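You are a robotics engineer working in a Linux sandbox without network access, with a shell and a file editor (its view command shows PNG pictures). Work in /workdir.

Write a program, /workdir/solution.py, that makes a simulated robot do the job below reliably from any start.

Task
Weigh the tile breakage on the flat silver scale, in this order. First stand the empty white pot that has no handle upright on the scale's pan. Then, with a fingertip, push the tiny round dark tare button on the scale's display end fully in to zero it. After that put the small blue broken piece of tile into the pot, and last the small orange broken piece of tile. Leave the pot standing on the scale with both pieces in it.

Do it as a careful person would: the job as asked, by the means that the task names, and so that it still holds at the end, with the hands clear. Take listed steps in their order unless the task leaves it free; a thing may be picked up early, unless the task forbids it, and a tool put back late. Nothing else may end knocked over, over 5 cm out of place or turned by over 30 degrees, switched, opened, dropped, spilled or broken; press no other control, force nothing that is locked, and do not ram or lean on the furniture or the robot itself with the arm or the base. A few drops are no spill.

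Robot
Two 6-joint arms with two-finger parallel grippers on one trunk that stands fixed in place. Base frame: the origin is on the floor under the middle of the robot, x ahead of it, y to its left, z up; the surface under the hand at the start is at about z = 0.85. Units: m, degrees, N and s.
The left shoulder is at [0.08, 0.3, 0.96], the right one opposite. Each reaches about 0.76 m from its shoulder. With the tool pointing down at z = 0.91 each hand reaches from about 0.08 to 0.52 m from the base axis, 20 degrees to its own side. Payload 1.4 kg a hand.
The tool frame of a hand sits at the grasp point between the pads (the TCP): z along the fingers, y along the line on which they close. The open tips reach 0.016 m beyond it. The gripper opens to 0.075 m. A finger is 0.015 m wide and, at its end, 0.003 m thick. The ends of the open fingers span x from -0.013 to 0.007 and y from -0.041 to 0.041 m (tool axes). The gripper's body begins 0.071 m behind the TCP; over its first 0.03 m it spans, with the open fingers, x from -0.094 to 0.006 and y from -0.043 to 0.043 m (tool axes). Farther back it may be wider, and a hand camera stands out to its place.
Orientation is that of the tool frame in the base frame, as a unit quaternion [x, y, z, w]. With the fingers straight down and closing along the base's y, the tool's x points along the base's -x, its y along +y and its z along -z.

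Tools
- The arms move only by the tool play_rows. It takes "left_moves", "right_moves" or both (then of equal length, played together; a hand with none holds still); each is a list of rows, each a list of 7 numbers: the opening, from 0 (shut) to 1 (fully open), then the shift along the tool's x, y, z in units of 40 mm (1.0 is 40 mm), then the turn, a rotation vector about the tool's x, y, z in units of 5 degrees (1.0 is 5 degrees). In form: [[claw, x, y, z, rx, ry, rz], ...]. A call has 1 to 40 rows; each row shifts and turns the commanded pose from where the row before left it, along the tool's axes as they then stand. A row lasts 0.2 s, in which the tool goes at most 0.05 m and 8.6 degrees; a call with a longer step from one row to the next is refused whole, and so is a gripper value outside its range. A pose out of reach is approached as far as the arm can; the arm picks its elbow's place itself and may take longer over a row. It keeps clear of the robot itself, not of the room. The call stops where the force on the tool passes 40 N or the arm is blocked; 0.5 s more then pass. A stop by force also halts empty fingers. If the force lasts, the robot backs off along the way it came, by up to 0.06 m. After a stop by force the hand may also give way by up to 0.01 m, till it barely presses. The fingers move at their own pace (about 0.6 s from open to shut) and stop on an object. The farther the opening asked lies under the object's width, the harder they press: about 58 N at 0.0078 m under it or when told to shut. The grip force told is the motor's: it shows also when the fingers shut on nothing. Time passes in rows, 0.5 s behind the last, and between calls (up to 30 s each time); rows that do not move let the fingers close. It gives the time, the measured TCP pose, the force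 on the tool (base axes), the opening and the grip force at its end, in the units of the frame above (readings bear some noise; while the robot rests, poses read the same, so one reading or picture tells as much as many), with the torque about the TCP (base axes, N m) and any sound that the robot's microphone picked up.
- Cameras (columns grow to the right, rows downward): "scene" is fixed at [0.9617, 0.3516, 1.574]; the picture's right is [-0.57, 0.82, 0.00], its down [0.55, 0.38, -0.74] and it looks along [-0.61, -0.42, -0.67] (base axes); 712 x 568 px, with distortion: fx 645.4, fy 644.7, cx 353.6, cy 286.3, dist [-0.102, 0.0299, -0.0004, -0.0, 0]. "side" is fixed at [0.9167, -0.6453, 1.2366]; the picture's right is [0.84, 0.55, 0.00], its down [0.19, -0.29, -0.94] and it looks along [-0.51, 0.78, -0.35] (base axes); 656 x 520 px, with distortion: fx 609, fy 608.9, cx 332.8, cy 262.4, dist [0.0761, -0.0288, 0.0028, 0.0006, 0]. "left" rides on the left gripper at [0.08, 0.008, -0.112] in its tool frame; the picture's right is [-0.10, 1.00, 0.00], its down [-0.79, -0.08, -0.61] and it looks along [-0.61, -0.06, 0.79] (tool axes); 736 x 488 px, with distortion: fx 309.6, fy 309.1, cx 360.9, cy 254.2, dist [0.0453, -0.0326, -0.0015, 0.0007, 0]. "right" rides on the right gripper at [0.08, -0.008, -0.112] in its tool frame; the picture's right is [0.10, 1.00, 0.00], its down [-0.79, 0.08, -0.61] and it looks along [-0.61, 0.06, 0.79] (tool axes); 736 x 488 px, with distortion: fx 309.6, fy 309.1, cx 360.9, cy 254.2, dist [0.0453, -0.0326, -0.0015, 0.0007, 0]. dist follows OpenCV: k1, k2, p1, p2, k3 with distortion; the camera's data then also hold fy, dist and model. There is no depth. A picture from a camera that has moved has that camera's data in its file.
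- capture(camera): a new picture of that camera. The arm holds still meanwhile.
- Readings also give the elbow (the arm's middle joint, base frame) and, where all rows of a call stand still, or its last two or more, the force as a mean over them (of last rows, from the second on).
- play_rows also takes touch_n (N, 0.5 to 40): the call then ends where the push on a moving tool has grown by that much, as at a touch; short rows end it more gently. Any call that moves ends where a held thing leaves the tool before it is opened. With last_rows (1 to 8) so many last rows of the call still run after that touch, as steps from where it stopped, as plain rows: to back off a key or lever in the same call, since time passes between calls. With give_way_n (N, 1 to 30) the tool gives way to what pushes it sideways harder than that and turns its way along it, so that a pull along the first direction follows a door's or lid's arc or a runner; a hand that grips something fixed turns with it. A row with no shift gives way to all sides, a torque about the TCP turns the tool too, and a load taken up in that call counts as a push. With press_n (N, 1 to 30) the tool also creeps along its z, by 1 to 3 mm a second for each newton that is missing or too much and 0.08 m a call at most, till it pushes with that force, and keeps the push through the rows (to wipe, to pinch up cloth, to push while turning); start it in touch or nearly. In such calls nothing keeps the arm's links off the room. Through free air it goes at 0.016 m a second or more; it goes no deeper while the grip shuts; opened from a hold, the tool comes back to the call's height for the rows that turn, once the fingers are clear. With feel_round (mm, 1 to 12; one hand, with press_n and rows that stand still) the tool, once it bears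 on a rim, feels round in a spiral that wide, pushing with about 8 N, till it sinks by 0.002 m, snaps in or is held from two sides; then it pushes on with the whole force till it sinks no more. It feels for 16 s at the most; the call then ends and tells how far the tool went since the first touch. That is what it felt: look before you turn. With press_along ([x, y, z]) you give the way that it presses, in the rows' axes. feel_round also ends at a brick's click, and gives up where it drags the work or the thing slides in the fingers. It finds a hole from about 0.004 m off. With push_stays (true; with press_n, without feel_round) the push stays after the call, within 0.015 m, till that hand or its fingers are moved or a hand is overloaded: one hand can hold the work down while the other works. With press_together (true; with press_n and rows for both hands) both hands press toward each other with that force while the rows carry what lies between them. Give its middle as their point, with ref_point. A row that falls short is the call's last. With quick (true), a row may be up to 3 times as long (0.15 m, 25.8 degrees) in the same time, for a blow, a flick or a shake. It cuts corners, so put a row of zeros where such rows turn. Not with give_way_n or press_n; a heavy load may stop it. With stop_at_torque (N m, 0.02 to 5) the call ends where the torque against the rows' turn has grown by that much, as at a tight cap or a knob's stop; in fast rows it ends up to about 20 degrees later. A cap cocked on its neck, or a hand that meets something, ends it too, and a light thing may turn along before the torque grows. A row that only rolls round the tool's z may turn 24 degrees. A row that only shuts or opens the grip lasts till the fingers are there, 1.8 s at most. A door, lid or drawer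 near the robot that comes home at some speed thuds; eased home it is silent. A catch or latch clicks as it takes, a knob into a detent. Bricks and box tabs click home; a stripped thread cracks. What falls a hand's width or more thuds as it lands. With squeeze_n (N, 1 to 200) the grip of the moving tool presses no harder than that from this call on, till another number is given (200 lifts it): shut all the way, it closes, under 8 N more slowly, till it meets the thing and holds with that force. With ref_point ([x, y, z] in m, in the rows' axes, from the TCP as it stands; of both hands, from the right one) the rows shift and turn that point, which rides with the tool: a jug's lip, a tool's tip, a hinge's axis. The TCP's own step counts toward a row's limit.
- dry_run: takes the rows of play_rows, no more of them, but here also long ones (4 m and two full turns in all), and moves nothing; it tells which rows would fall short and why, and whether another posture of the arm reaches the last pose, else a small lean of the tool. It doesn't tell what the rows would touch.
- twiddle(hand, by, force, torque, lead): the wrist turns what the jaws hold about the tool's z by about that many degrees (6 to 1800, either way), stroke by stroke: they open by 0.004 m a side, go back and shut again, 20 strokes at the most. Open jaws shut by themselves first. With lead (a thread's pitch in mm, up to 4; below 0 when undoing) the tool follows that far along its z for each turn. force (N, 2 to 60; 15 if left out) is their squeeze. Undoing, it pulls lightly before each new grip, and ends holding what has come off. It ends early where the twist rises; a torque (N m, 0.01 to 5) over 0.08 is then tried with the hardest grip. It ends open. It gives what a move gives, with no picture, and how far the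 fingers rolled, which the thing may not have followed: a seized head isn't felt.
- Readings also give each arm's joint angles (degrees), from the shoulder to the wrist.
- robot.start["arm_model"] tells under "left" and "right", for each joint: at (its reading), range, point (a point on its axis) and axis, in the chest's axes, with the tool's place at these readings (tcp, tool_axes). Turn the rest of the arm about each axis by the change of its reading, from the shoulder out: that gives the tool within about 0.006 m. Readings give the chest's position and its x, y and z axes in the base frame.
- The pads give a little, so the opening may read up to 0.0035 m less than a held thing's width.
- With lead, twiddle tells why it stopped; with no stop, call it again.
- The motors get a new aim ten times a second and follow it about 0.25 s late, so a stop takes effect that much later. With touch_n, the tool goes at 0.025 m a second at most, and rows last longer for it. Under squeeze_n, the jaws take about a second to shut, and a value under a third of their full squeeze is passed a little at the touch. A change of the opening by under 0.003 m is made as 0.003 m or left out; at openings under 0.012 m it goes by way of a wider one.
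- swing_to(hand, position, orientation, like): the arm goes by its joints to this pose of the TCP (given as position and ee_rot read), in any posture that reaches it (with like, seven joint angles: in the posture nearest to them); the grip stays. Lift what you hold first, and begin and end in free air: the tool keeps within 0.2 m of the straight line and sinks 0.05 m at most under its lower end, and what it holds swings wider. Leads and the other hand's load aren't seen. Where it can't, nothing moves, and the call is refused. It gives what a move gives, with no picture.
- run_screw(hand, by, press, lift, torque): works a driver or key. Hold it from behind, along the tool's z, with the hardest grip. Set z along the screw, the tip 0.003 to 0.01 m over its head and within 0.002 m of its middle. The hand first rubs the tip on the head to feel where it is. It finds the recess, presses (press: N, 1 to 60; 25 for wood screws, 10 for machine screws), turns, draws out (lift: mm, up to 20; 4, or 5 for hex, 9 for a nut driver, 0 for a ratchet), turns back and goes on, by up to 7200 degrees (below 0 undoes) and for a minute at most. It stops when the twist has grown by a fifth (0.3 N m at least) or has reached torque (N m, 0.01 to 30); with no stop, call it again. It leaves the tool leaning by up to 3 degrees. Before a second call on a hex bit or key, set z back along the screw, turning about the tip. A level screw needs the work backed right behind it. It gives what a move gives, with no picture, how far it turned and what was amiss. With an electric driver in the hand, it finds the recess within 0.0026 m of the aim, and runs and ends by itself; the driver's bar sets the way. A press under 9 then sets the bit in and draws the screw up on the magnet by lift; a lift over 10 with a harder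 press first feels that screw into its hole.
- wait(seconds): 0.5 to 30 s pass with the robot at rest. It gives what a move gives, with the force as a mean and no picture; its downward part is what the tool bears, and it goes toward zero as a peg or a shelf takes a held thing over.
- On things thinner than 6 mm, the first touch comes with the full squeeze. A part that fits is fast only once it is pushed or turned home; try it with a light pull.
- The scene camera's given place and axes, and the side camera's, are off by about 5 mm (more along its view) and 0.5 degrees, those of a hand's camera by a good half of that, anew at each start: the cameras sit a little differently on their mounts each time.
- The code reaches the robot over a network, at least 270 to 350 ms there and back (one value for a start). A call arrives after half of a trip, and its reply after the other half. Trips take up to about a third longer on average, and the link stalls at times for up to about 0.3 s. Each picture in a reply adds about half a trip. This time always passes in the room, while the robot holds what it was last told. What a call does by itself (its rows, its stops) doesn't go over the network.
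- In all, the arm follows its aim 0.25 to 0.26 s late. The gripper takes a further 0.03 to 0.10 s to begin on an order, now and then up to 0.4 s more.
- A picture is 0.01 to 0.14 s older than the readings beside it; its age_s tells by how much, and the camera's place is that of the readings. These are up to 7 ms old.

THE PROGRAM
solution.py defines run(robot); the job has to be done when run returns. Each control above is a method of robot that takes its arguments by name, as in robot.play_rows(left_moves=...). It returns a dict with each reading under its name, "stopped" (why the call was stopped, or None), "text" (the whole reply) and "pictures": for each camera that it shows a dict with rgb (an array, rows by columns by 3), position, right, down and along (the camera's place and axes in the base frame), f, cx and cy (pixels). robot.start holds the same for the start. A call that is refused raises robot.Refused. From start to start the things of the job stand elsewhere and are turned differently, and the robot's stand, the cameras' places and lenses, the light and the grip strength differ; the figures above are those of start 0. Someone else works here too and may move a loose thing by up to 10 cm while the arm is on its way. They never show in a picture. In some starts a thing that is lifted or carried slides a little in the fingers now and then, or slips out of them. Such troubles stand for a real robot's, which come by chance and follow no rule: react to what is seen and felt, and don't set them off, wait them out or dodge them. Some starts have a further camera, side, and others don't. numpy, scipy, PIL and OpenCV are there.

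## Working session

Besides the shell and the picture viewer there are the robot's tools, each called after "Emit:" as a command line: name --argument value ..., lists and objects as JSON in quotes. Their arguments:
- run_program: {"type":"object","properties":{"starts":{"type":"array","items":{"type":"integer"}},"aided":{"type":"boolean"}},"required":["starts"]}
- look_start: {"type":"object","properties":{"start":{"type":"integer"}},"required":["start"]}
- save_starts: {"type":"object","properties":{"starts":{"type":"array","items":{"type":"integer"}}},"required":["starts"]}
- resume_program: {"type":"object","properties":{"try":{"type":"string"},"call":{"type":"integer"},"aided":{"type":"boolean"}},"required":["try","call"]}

Start 0 reads:
t: 0.0
left_position: [0.3976, 0.3021, 0.885]
left_ee_rot: [0.001, 1.0, 0.004, 0.002]
left_wrist_force: [-1.0, 0.3, -0.1]
left_wrist_torque: [0.0, -0.02, -0.01]
left_finger_gap: 0.075
left_gripper_force: 0.1
left_joint angles: [-0.1, 26.8, 0.0, 93.2, 59.8, 90.4, -0.3]
left_elbow: [0.199, 0.3, 1.196]
right_position: [0.3965, -0.2979, 0.8841]
right_ee_rot: [-0.003, 1.0, 0.003, -0.002]
right_wrist_force: [-0.4, 0.7, -0.4]
right_wrist_torque: [0.04, -0.01, 0.01]
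right_finger_gap: 0.075
right_gripper_force: 0.1
right_joint angles: [0.3, 26.8, 0.0, 93.4, 60.0, 89.7, -0.2]
right_elbow: [0.199, -0.2991, 1.1959]
chest position: [0.0, 0.0001, 0.96]
chest axes: [[1.0, 0.0, 0.0], [0.0, 1.0, 0.0], [0.0, 0.0, 1.0]]
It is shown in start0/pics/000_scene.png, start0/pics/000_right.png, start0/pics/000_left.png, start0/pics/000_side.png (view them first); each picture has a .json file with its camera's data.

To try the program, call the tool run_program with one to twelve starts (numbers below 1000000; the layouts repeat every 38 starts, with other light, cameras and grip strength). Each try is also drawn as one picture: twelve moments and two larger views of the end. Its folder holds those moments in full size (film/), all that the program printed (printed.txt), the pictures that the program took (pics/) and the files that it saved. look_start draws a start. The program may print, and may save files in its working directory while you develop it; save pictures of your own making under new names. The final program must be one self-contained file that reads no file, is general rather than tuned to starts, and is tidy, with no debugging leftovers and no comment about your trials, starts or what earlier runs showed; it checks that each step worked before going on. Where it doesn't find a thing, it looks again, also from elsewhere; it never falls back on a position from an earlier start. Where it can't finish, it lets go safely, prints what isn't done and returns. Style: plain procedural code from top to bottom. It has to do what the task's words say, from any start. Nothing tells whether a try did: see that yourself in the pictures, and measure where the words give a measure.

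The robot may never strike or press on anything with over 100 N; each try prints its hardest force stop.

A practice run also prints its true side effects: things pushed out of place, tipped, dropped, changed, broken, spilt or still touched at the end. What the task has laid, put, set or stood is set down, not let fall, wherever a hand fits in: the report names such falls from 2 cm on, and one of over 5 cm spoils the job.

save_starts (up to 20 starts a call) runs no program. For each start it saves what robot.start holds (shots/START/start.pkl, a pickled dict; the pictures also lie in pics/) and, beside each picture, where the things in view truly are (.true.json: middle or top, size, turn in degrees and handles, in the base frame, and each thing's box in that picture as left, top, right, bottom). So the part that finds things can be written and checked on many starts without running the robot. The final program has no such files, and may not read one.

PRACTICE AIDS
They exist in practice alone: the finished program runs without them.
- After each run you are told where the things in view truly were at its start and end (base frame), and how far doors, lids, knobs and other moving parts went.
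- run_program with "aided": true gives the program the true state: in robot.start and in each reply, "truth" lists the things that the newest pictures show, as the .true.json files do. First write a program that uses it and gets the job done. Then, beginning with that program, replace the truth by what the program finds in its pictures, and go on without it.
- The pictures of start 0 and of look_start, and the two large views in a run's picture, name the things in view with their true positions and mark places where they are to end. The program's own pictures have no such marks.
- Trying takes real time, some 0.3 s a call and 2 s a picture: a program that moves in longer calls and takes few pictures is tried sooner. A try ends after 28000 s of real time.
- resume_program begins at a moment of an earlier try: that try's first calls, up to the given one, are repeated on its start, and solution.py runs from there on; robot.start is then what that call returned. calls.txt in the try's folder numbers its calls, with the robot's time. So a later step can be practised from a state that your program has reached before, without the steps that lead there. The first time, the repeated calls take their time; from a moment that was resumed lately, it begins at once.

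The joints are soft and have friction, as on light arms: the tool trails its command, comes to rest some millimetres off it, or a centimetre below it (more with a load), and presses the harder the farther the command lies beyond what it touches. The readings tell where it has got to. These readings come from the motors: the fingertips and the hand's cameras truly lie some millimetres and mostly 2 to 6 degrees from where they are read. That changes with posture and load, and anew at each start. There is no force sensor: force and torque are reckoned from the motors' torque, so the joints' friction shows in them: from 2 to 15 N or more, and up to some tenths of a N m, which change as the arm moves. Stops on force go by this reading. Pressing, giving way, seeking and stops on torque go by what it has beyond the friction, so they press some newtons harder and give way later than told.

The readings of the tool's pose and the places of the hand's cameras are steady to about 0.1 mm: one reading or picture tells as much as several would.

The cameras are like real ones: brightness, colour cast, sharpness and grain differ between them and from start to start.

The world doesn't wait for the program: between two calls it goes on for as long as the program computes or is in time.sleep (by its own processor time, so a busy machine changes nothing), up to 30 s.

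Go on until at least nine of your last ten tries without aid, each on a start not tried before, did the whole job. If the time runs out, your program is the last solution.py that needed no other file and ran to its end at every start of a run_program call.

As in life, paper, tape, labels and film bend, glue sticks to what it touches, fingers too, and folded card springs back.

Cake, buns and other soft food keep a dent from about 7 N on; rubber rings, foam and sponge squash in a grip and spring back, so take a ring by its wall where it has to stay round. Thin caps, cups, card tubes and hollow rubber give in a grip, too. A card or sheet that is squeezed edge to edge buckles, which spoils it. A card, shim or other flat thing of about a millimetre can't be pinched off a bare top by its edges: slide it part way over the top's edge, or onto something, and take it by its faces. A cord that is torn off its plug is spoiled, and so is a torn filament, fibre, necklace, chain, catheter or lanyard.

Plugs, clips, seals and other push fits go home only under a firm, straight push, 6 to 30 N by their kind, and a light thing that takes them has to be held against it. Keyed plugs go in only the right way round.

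```bash
cd /workdir; ls -laR . | head -50; cat start0/pics/*.json; nproc; free -g; python3 -c "import cv2, numpy, scipy; print(cv2.__version__, numpy.__version__, scipy.__version__)"; pip list 2>/dev/null
```

```text
.:
total 16
drwxr-xr-x  4 agent agent 4096 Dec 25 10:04 .
drwxr-xr-x 22 root  root  4096 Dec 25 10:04 ..
drwxr-xr-x  2 agent agent 4096 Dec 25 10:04 pics
drwxr-xr-x  3 agent agent 4096 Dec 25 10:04 start0

./pics:
total 8
drwxr-xr-x 2 agent agent 4096 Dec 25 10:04 .
drwxr-xr-x 4 agent agent 4096 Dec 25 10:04 ..

./start0:
total 12
drwxr-xr-x 3 agent agent 4096 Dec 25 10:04 .
drwxr-xr-x 4 agent agent 4096 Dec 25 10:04 ..
drwxr-xr-x 2 agent agent 4096 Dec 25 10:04 pics

./start0/pics:
total 1928
drwxr-xr-x 2 agent agent   4096 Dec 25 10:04 .
drwxr-xr-x 3 agent agent   4096 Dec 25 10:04 ..
-rw-r--r-- 1 agent agent    278 Jan  1  1970 000_left.json
-rw-r--r-- 1 agent agent 400927 Jan  1  1970 000_left.png
-rw-r--r-- 1 agent agent    278 Jan  1  1970 000_right.json
-rw-r--r-- 1 agent agent 516087 Jan  1  1970 000_right.png
-rw-r--r-- 1 agent agent    271 Jan  1  1970 000_scene.json
-rw-r--r-- 1 agent agent 600930 Jan  1  1970 000_scene.png
-rw-r--r-- 1 agent agent    274 Jan  1  1970 000_side.json
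-rw-r--r-- 1 agent agent 427952 Jan  1  1970 000_side.png
{"position": [0.3177, 0.3089, 0.9954], "right": [0.1019, 0.9948, 0.0074], "down": [0.7842, -0.0849, 0.6148], "along": [0.6121, -0.0569, -0.7887], "f": 309.6, "cx": 360.9, "cy": 254.2, "fy": 309.1, "dist": [0.0453, -0.0326, -0.0015, 0.0007, 0], "model": "radial", "age_s": 0.033}{"position": [0.3154, -0.3074, 0.9965], "right": [-0.1026, 0.9947, 0.0051], "down": [0.7882, 0.0782, 0.6104], "along": [0.6068, 0.0666, -0.7921], "f": 309.6, "cx": 360.9, "cy": 254.2, "fy": 309.1, "dist": [0.0453, -0.0326, -0.0015, 0.0007, 0], "model": "radial", "age_s": 0.034}{"position": [0.9617, 0.3516, 1.574], "right": [-0.5651, 0.825, 0.0], "down": [0.5504, 0.377, -0.7449], "along": [-0.6146, -0.4209, -0.6672], "f": 645.4, "cx": 353.6, "cy": 286.3, "fy": 644.7, "dist": [-0.102, 0.0299, -0.0004, -0.0, 0], "model": "radial", "age_s": 0.115}{"position": [0.9167, -0.6453, 1.2366], "right": [0.8367, 0.5476, 0.0], "down": [0.1928, -0.2945, -0.936], "along": [-0.5126, 0.7832, -0.352], "f": 609.0, "cx": 332.8, "cy": 262.4, "fy": 608.9, "dist": [0.0761, -0.0288, 0.0028, 0.0006, 0], "model": "radial", "age_s": 0.085}2
               total        used        free      shared  buff/cache   available
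Mem:               3           0           3           0           0           3
Swap:              0           0           0
4.12.0 2.3.5 1.16.1
```

View /workdir/start0/pics/000_scene.png

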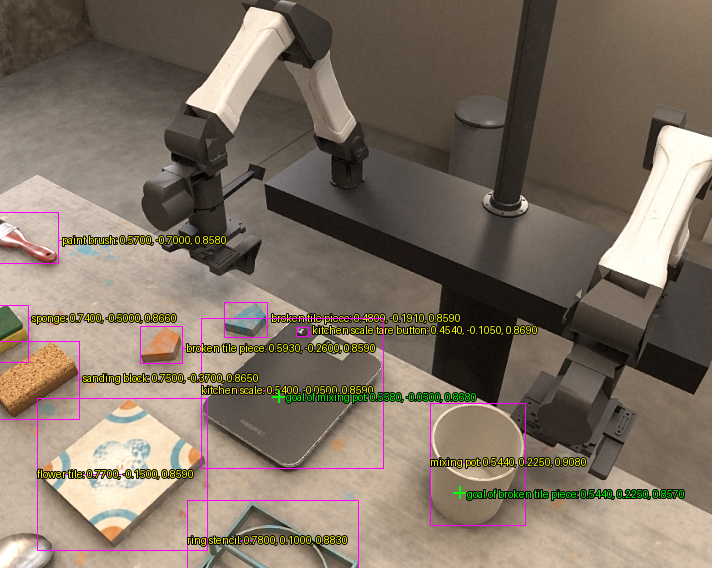

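View /workdir/start0/pics/000_right.png

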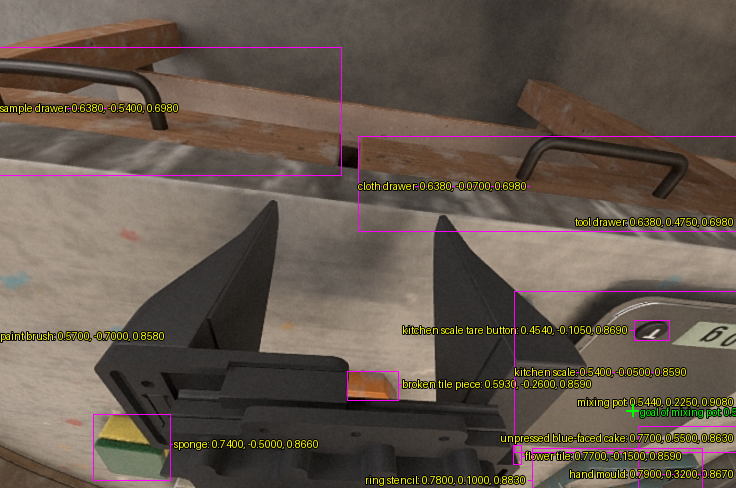

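View /workdir/start0/pics/000_left.png

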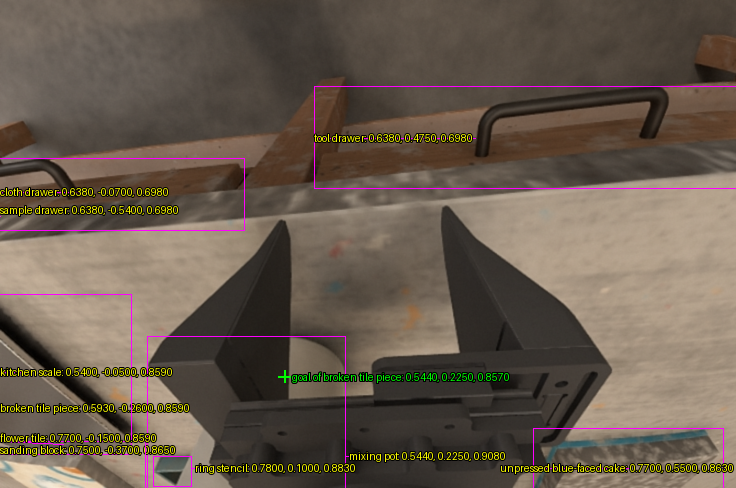

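View /workdir/start0/pics/000_side.png

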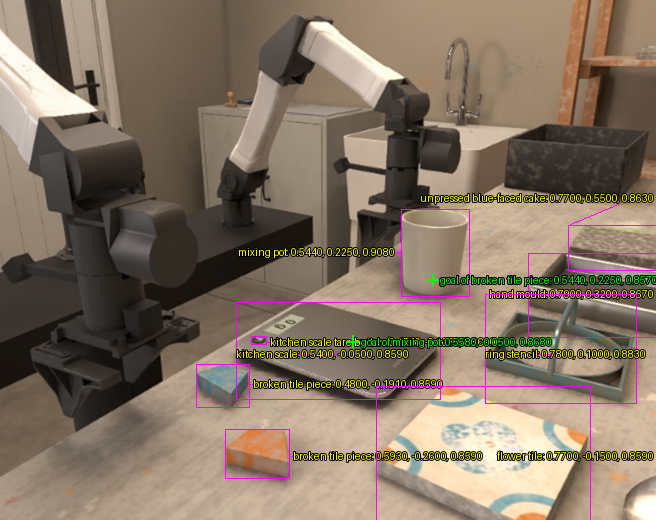

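Emit:
save_starts --starts '[0,1,2,3,4,5,6,7,8,9,10,11,12,13,14,15,16,17,18,19]'

```text
shots/0: start.pkl, pics/000_scene.true.json, pics/000_right.true.json, pics/000_left.true.json, pics/000_side.true.json
shots/1: start.pkl, pics/000_scene.true.json, pics/000_right.true.json, pics/000_left.true.json, pics/000_side.true.json
shots/2: start.pkl, pics/000_scene.true.json, pics/000_right.true.json, pics/000_left.true.json, pics/000_side.true.json
shots/3: start.pkl, pics/000_scene.true.json, pics/000_right.true.json, pics/000_left.true.json, pics/000_side.true.json
shots/4: start.pkl, pics/000_scene.true.json, pics/000_right.true.json, pics/000_left.true.json, pics/000_side.true.json
shots/5: start.pkl, pics/000_scene.true.json, pics/000_right.true.json, pics/000_left.true.json, pics/000_side.true.json
shots/6: start.pkl, pics/000_scene.true.json, pics/000_right.true.json, pics/000_left.true.json, pics/000_side.true.json
shots/7: start.pkl, pics/000_scene.true.json, pics/000_right.true.json, pics/000_left.true.json, pics/000_side.true.json
shots/8: start.pkl, pics/000_scene.true.json, pics/000_right.true.json, pics/000_left.true.json, pics/000_side.true.json
shots/9: start.pkl, pics/000_scene.true.json, pics/000_right.true.json, pics/000_left.true.json, pics/000_side.true.json
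shots/10: start.pkl, pics/000_scene.true.json, pics/000_right.true.json, pics/000_left.true.json, pics/000_side.true.json
shots/11: start.pkl, pics/000_scene.true.json, pics/000_right.true.json, pics/000_left.true.json, pics/000_side.true.json
shots/12: start.pkl, pics/000_scene.true.json, pics/000_right.true.json, pics/000_left.true.json, pics/000_side.true.json
shots/13: start.pkl, pics/000_scene.true.json, pics/000_right.true.json, pics/000_left.true.json, pics/000_side.true.json
shots/14: start.pkl, pics/000_scene.true.json, pics/000_right.true.json, pics/000_left.true.json, pics/000_side.true.json
shots/15: start.pkl, pics/000_scene.true.json, pics/000_right.true.json, pics/000_left.true.json, pics/000_side.true.json
shots/16: start.pkl, pics/000_scene.true.json, pics/000_right.true.json, pics/000_left.true.json, pics/000_side.true.json
shots/17: start.pkl, pics/000_scene.true.json, pics/000_right.true.json, pics/000_left.true.json, pics/000_side.true.json
shots/18: start.pkl, pics/000_scene.true.json, pics/000_right.true.json, pics/000_left.true.json, pics/000_side.true.json
shots/19: start.pkl, pics/000_scene.true.json, pics/000_right.true.json, pics/000_left.true.json, pics/000_side.true.json
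```

```bash
cd /workdir; ls shots/0 shots/0/pics; cat shots/0/pics/000_scene.true.json; echo; python3 -c "
import pickle
s=pickle.load(open('shots/0/start.pkl','rb'))
for k,v in s.items():
    if k=='pictures':
        for c,p in v.items(): print(c,{a:(b if a!='rgb' else b.shape) for a,b in p.items()})
    else: print(k,':',v)
"
```

```text
shots/0:
pics
start.pkl

shots/0/pics:
000_left.json
000_left.png
000_left.true.json
000_right.json
000_right.png
000_right.true.json
000_scene.json
000_scene.png
000_scene.true.json
000_side.json
000_side.png
000_side.true.json
{"time_s": 0.0, "things": [{"name": "mixing pot", "centre": [0.544, 0.225, 0.908], "size": [0.104, 0.101, 0.115], "yaw": -106.0, "tilt": 0, "foot_top_z": [0.85, 0.965], "box": [430, 403, 525, 525]}, {"name": "kitchen scale pan", "top": [0.558, -0.05, 0.868], "size": [0.146, 0.14], "yaw": -90.0}, {"name": "kitchen scale tare button", "centre": [0.454, -0.105, 0.869], "handles": [[0.454, -0.105, 0.871]], "moves": "slides", "axis": [0.0, 0.0, -1.0], "now": -0.0, "shut_open": [0.0, 0.002], "box": [296, 327, 308, 336]}, {"name": "broken tile piece", "centre": [0.48, -0.191, 0.859], "size": [0.065, 0.046, 0.018], "yaw": -13.0, "tilt": 0, "foot_top_z": [0.85, 0.868], "box": [224, 302, 267, 337]}, {"name": "broken tile piece", "centre": [0.593, -0.26, 0.859], "size": [0.065, 0.046, 0.018], "yaw": 11.0, "tilt": 0, "foot_top_z": [0.85, 0.868], "box": [140, 326, 182, 363]}, {"name": "kitchen scale", "centre": [0.54, -0.05, 0.859], "size": [0.17, 0.22, 0.018], "yaw": -90.0, "tilt": 0, "foot_top_z": [0.85, 0.868], "box": [201, 318, 383, 468]}, {"name": "tool drawer", "centre": [0.638, 0.475, 0.698], "handles": [[0.394, 0.475, 0.715]], "moves": "slides", "axis": [-1.0, 0.0, 0.0], "now": 0.0, "shut_open": [0.0, 0.36]}, {"name":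 "sanding block", "centre": [0.75, -0.37, 0.865], "size": [0.11, 0.062, 0.03], "yaw": -5.0, "tilt": 0, "foot_top_z": [0.85, 0.88], "box": [-13, 341, 79, 419]}, {"name": "cloth drawer", "centre": [0.638, -0.07, 0.698], "handles": [[0.394, -0.07, 0.715]], "moves": "slides", "axis": [-1.0, 0.0, 0.0], "now": 0.0, "shut_open": [0.0, 0.36]}, {"name": "sample drawer", "centre": [0.638, -0.54, 0.698], "handles": [[0.394, -0.54, 0.715]], "moves": "slides", "axis": [-1.0, 0.0, 0.0], "now": 0.0, "shut_open": [0.0, 0.36]}, {"name": "hand mould", "centre": [0.79, 0.32, 0.867], "size": [0.18, 0.18, 0.034], "yaw": -90.0, "tilt": 0, "foot_top_z": [0.85, 0.884]}, {"name": "sponge", "centre": [0.74, -0.5, 0.866], "corners": [[0.789, -0.478, 0.853], [0.701, -0.463, 0.853], [0.691, -0.522, 0.867], [0.779, -0.537, 0.879]], "top_z": 0.882, "box": [-13, 305, 28, 362]}, {"name": "flower tile", "centre": [0.77, -0.15, 0.859], "size": [0.15, 0.15, 0.018], "yaw": -92.0, "tilt": 0, "foot_top_z": [0.85, 0.868], "box": [37, 398, 207, 550]}, {"name": "ring stencil", "centre": [0.78, 0.1, 0.883], "size": [0.155, 0.15, 0.065], "yaw": -86.0, "tilt": 0, "foot_top_z": [0.85, 0.915], "handles": [[0.78, 0.1, 0.91]], "box": [187, 500, 358, 583]}, {"name": "paint brush", "centre": [0.57, -0.7, 0.858], "size": [0.22, 0.051, 0.017], "yaw": -85.0, "tilt": 0, "foot_top_z": [0.85, 0.867], "handles": [[0.564, -0.636, 0.858]], "box": [-13, 212, 58, 263]}, {"name": "unpressed blue-faced cake", "centre": [0.77, 0.55, 0.863], "size": [0.15, 0.15, 0.026], "yaw": -87.0, "tilt": 0, "foot_top_z": [0.85, 0.876]}]}
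stopped : None
text : t: 0.0
left_position: [0.3976, 0.3021, 0.885]
left_ee_rot: [0.001, 1.0, 0.004, 0.002]
left_wrist_force: [-1.0, 0.3, -0.1]
left_wrist_torque: [0.0, -0.02, -0.01]
left_finger_gap: 0.075
left_gripper_force: 0.1
left_joint angles: [-0.1, 26.8, 0.0, 93.2, 59.8, 90.4, -0.3]
left_elbow: [0.199, 0.3, 1.196]
right_position: [0.3965, -0.2979, 0.8841]
right_ee_rot: [-0.003, 1.0, 0.003, -0.002]
right_wrist_force: [-0.4, 0.7, -0.4]
right_wrist_torque: [0.04, -0.01, 0.01]
right_finger_gap: 0.075
right_gripper_force: 0.1
right_joint angles: [0.3, 26.8, 0.0, 93.4, 60.0, 89.7, -0.2]
right_elbow: [0.199, -0.2991, 1.1959]
chest position: [0.0, 0.0001, 0.96]
chest axes: [[1.0, 0.0, 0.0], [0.0, 1.0, 0.0], [0.0, 0.0, 1.0]]
t : 0.0
left_position : [0.3976, 0.3021, 0.885]
left_ee_rot : [0.001, 1.0, 0.004, 0.002]
left_wrist_force : [-1.0, 0.3, -0.1]
left_wrist_torque : [0.0, -0.02, -0.01]
left_finger_gap : 0.075
left_gripper_force : 0.1
left_joint angles : [-0.1, 26.8, 0.0, 93.2, 59.8, 90.4, -0.3]
left_elbow : [0.199, 0.3, 1.196]
right_position : [0.3965, -0.2979, 0.8841]
right_ee_rot : [-0.003, 1.0, 0.003, -0.002]
right_wrist_force : [-0.4, 0.7, -0.4]
right_wrist_torque : [0.04, -0.01, 0.01]
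right_finger_gap : 0.075
right_gripper_force : 0.1
right_joint angles : [0.3, 26.8, 0.0, 93.4, 60.0, 89.7, -0.2]
right_elbow : [0.199, -0.2991, 1.1959]
chest position : [0.0, 0.0001, 0.96]
chest axes : [[1.0, 0.0, 0.0], [0.0, 1.0, 0.0], [0.0, 0.0, 1.0]]
scene {'position': array([0.9617, 0.3516, 1.574 ]), 'right': array([-0.5651,  0.825 ,  0.    ]), 'down': array([ 0.5504,  0.377 , -0.7449]), 'along': array([-0.6146, -0.4209, -0.6672]), 'f': 645.4, 'cx': 353.6, 'cy': 286.3, 'fy': 644.7, 'dist': array([-0.102 ,  0.0299, -0.0004, -0.    ,  0.    ]), 'model': 'radial', 'age_s': 0.115, 'rgb': (568, 712, 3)}
right {'position': array([ 0.3154, -0.3074,  0.9965]), 'right': array([-0.1026,  0.9947,  0.0051]), 'down': array([0.7882, 0.0782, 0.6104]), 'along': array([ 0.6068,  0.0666, -0.7921]), 'f': 309.6, 'cx': 360.9, 'cy': 254.2, 'fy': 309.1, 'dist': array([ 0.0453, -0.0326, -0.0015,  0.0007,  0.    ]), 'model': 'radial', 'age_s': 0.034, 'rgb': (488, 736, 3)}
left {'position': array([0.3177, 0.3089, 0.9954]), 'right': array([0.1019, 0.9948, 0.0074]), 'down': array([ 0.7842, -0.0849,  0.6148]), 'along': array([ 0.6121, -0.0569, -0.7887]), 'f': 309.6, 'cx': 360.9, 'cy': 254.2, 'fy': 309.1, 'dist': array([ 0.0453, -0.0326, -0.0015,  0.0007,  0.    ]), 'model': 'radial', 'age_s': 0.033, 'rgb': (488, 736, 3)}
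side {'position': array([ 0.9167, -0.6453,  1.2366]), 'right': array([0.8367, 0.5476, 0.    ]), 'down': array([ 0.1928, -0.2945, -0.936 ]), 'along': array([-0.5126,  0.7832, -0.352 ]), 'f': 609.0, 'cx': 332.8, 'cy': 262.4, 'fy': 608.9, 'dist': array([ 0.0761, -0.0288,  0.0028,  0.0006,  0.    ]), 'model': 'radial', 'age_s': 0.085, 'rgb': (520, 656, 3)}
arm_model : {'left': {'at': [-0.14, 26.76, 0.0, 93.21, 59.83, 90.4, -0.27], 'range': [[-148.0, 173.0], [-88.0, 118.0], [0.0, 0.0], [2.0, 175.0], [-88.0, 88.0], [2.0, 178.0], [-118.0, 118.0]], 'point': [[0.06, 0.3, -0.0409], [0.08, 0.3, 0.0], [0.08, 0.3, 0.0], [0.1989, 0.3003, 0.2357], [0.4411, 0.3009, 0.1653], [0.4808, 0.301, 0.0914], [0.4414, 0.3012, 0.056]], 'axis': [[0.0, 0.0, -1.0], [-0.0024, 1.0, 0.0], [0.0, 0.0, 0.0], [-0.0024, 1.0, 0.0], [-0.0024, 1.0, 0.0], [1.0, 0.0024, 0.0034], [-0.0034, -0.0071, 1.0]], 'slides': [False, False, False, False, False, False, False], 'tcp': [0.3979, 0.3022, -0.0752], 'tool_axes': [[-1.0, 0.0024, -0.0033], [0.0023, 1.0, 0.0071], [0.0034, 0.0071, -1.0]]}, 'right': {'at': [0.26, 26.83, 0.0, 93.36, 60.02, 89.72, -0.18], 'range': [[-148.0, 173.0], [-88.0, 118.0], [0.0, 0.0], [2.0, 175.0], [-88.0, 88.0], [2.0, 178.0], [-118.0, 118.0]], 'point': [[0.06, -0.3, -0.0409], [0.08, -0.2999, 0.0], [0.08, -0.2999, 0.0], [0.1991, -0.2993, 0.2356], [0.4411, -0.2982, 0.1643], [0.4803, -0.2981, 0.0901], [0.4407, -0.2981, 0.055]], 'axis': [[0.0, 0.0, 1.0], [-0.0045, 1.0, 0.0], [0.0, 0.0, 0.0], [-0.0045, 1.0, 0.0], [-0.0045, 1.0, 0.0], [-1.0, -0.0045, 0.0036], [-0.0037, 0.0048, -1.0]], 'slides': [False, False, False, False, False, False, False], 'tcp': [0.3962, -0.2978, -0.0759], 'tool_axes': [[-1.0, -0.0077, 0.0036], [-0.0077, 1.0, 0.0048], [-0.0037, 0.0048, -1.0]]}}
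```

Emit:
save_starts --starts '[20,21,22,23,24,25,26,27,28,29,30,31,32,33,34,35,36,37]'

```text
shots/20: start.pkl, pics/000_scene.true.json, pics/000_right.true.json, pics/000_left.true.json, pics/000_side.true.json
shots/21: start.pkl, pics/000_scene.true.json, pics/000_right.true.json, pics/000_left.true.json, pics/000_side.true.json
shots/22: start.pkl, pics/000_scene.true.json, pics/000_right.true.json, pics/000_left.true.json, pics/000_side.true.json
shots/23: start.pkl, pics/000_scene.true.json, pics/000_right.true.json, pics/000_left.true.json, pics/000_side.true.json
shots/24: start.pkl, pics/000_scene.true.json, pics/000_right.true.json, pics/000_left.true.json, pics/000_side.true.json
shots/25: start.pkl, pics/000_scene.true.json, pics/000_right.true.json, pics/000_left.true.json, pics/000_side.true.json
shots/26: start.pkl, pics/000_scene.true.json, pics/000_right.true.json, pics/000_left.true.json, pics/000_side.true.json
shots/27: start.pkl, pics/000_scene.true.json, pics/000_right.true.json, pics/000_left.true.json, pics/000_side.true.json
shots/28: start.pkl, pics/000_scene.true.json, pics/000_right.true.json, pics/000_left.true.json, pics/000_side.true.json
shots/29: start.pkl, pics/000_scene.true.json, pics/000_right.true.json, pics/000_left.true.json, pics/000_side.true.json
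shots/30: start.pkl, pics/000_scene.true.json, pics/000_right.true.json, pics/000_left.true.json, pics/000_side.true.json
shots/31: start.pkl, pics/000_scene.true.json, pics/000_right.true.json, pics/000_left.true.json, pics/000_side.true.json
shots/32: start.pkl, pics/000_scene.true.json, pics/000_right.true.json, pics/000_left.true.json, pics/000_side.true.json
shots/33: start.pkl, pics/000_scene.true.json, pics/000_right.true.json, pics/000_left.true.json, pics/000_side.true.json
shots/34: start.pkl, pics/000_scene.true.json, pics/000_right.true.json, pics/000_left.true.json, pics/000_side.true.json
shots/35: start.pkl, pics/000_scene.true.json, pics/000_right.true.json, pics/000_left.true.json, pics/000_side.true.json
shots/36: start.pkl, pics/000_scene.true.json, pics/000_right.true.json, pics/000_left.true.json, pics/000_side.true.json
shots/37: start.pkl, pics/000_scene.true.json, pics/000_right.true.json, pics/000_left.true.json, pics/000_side.true.json
```

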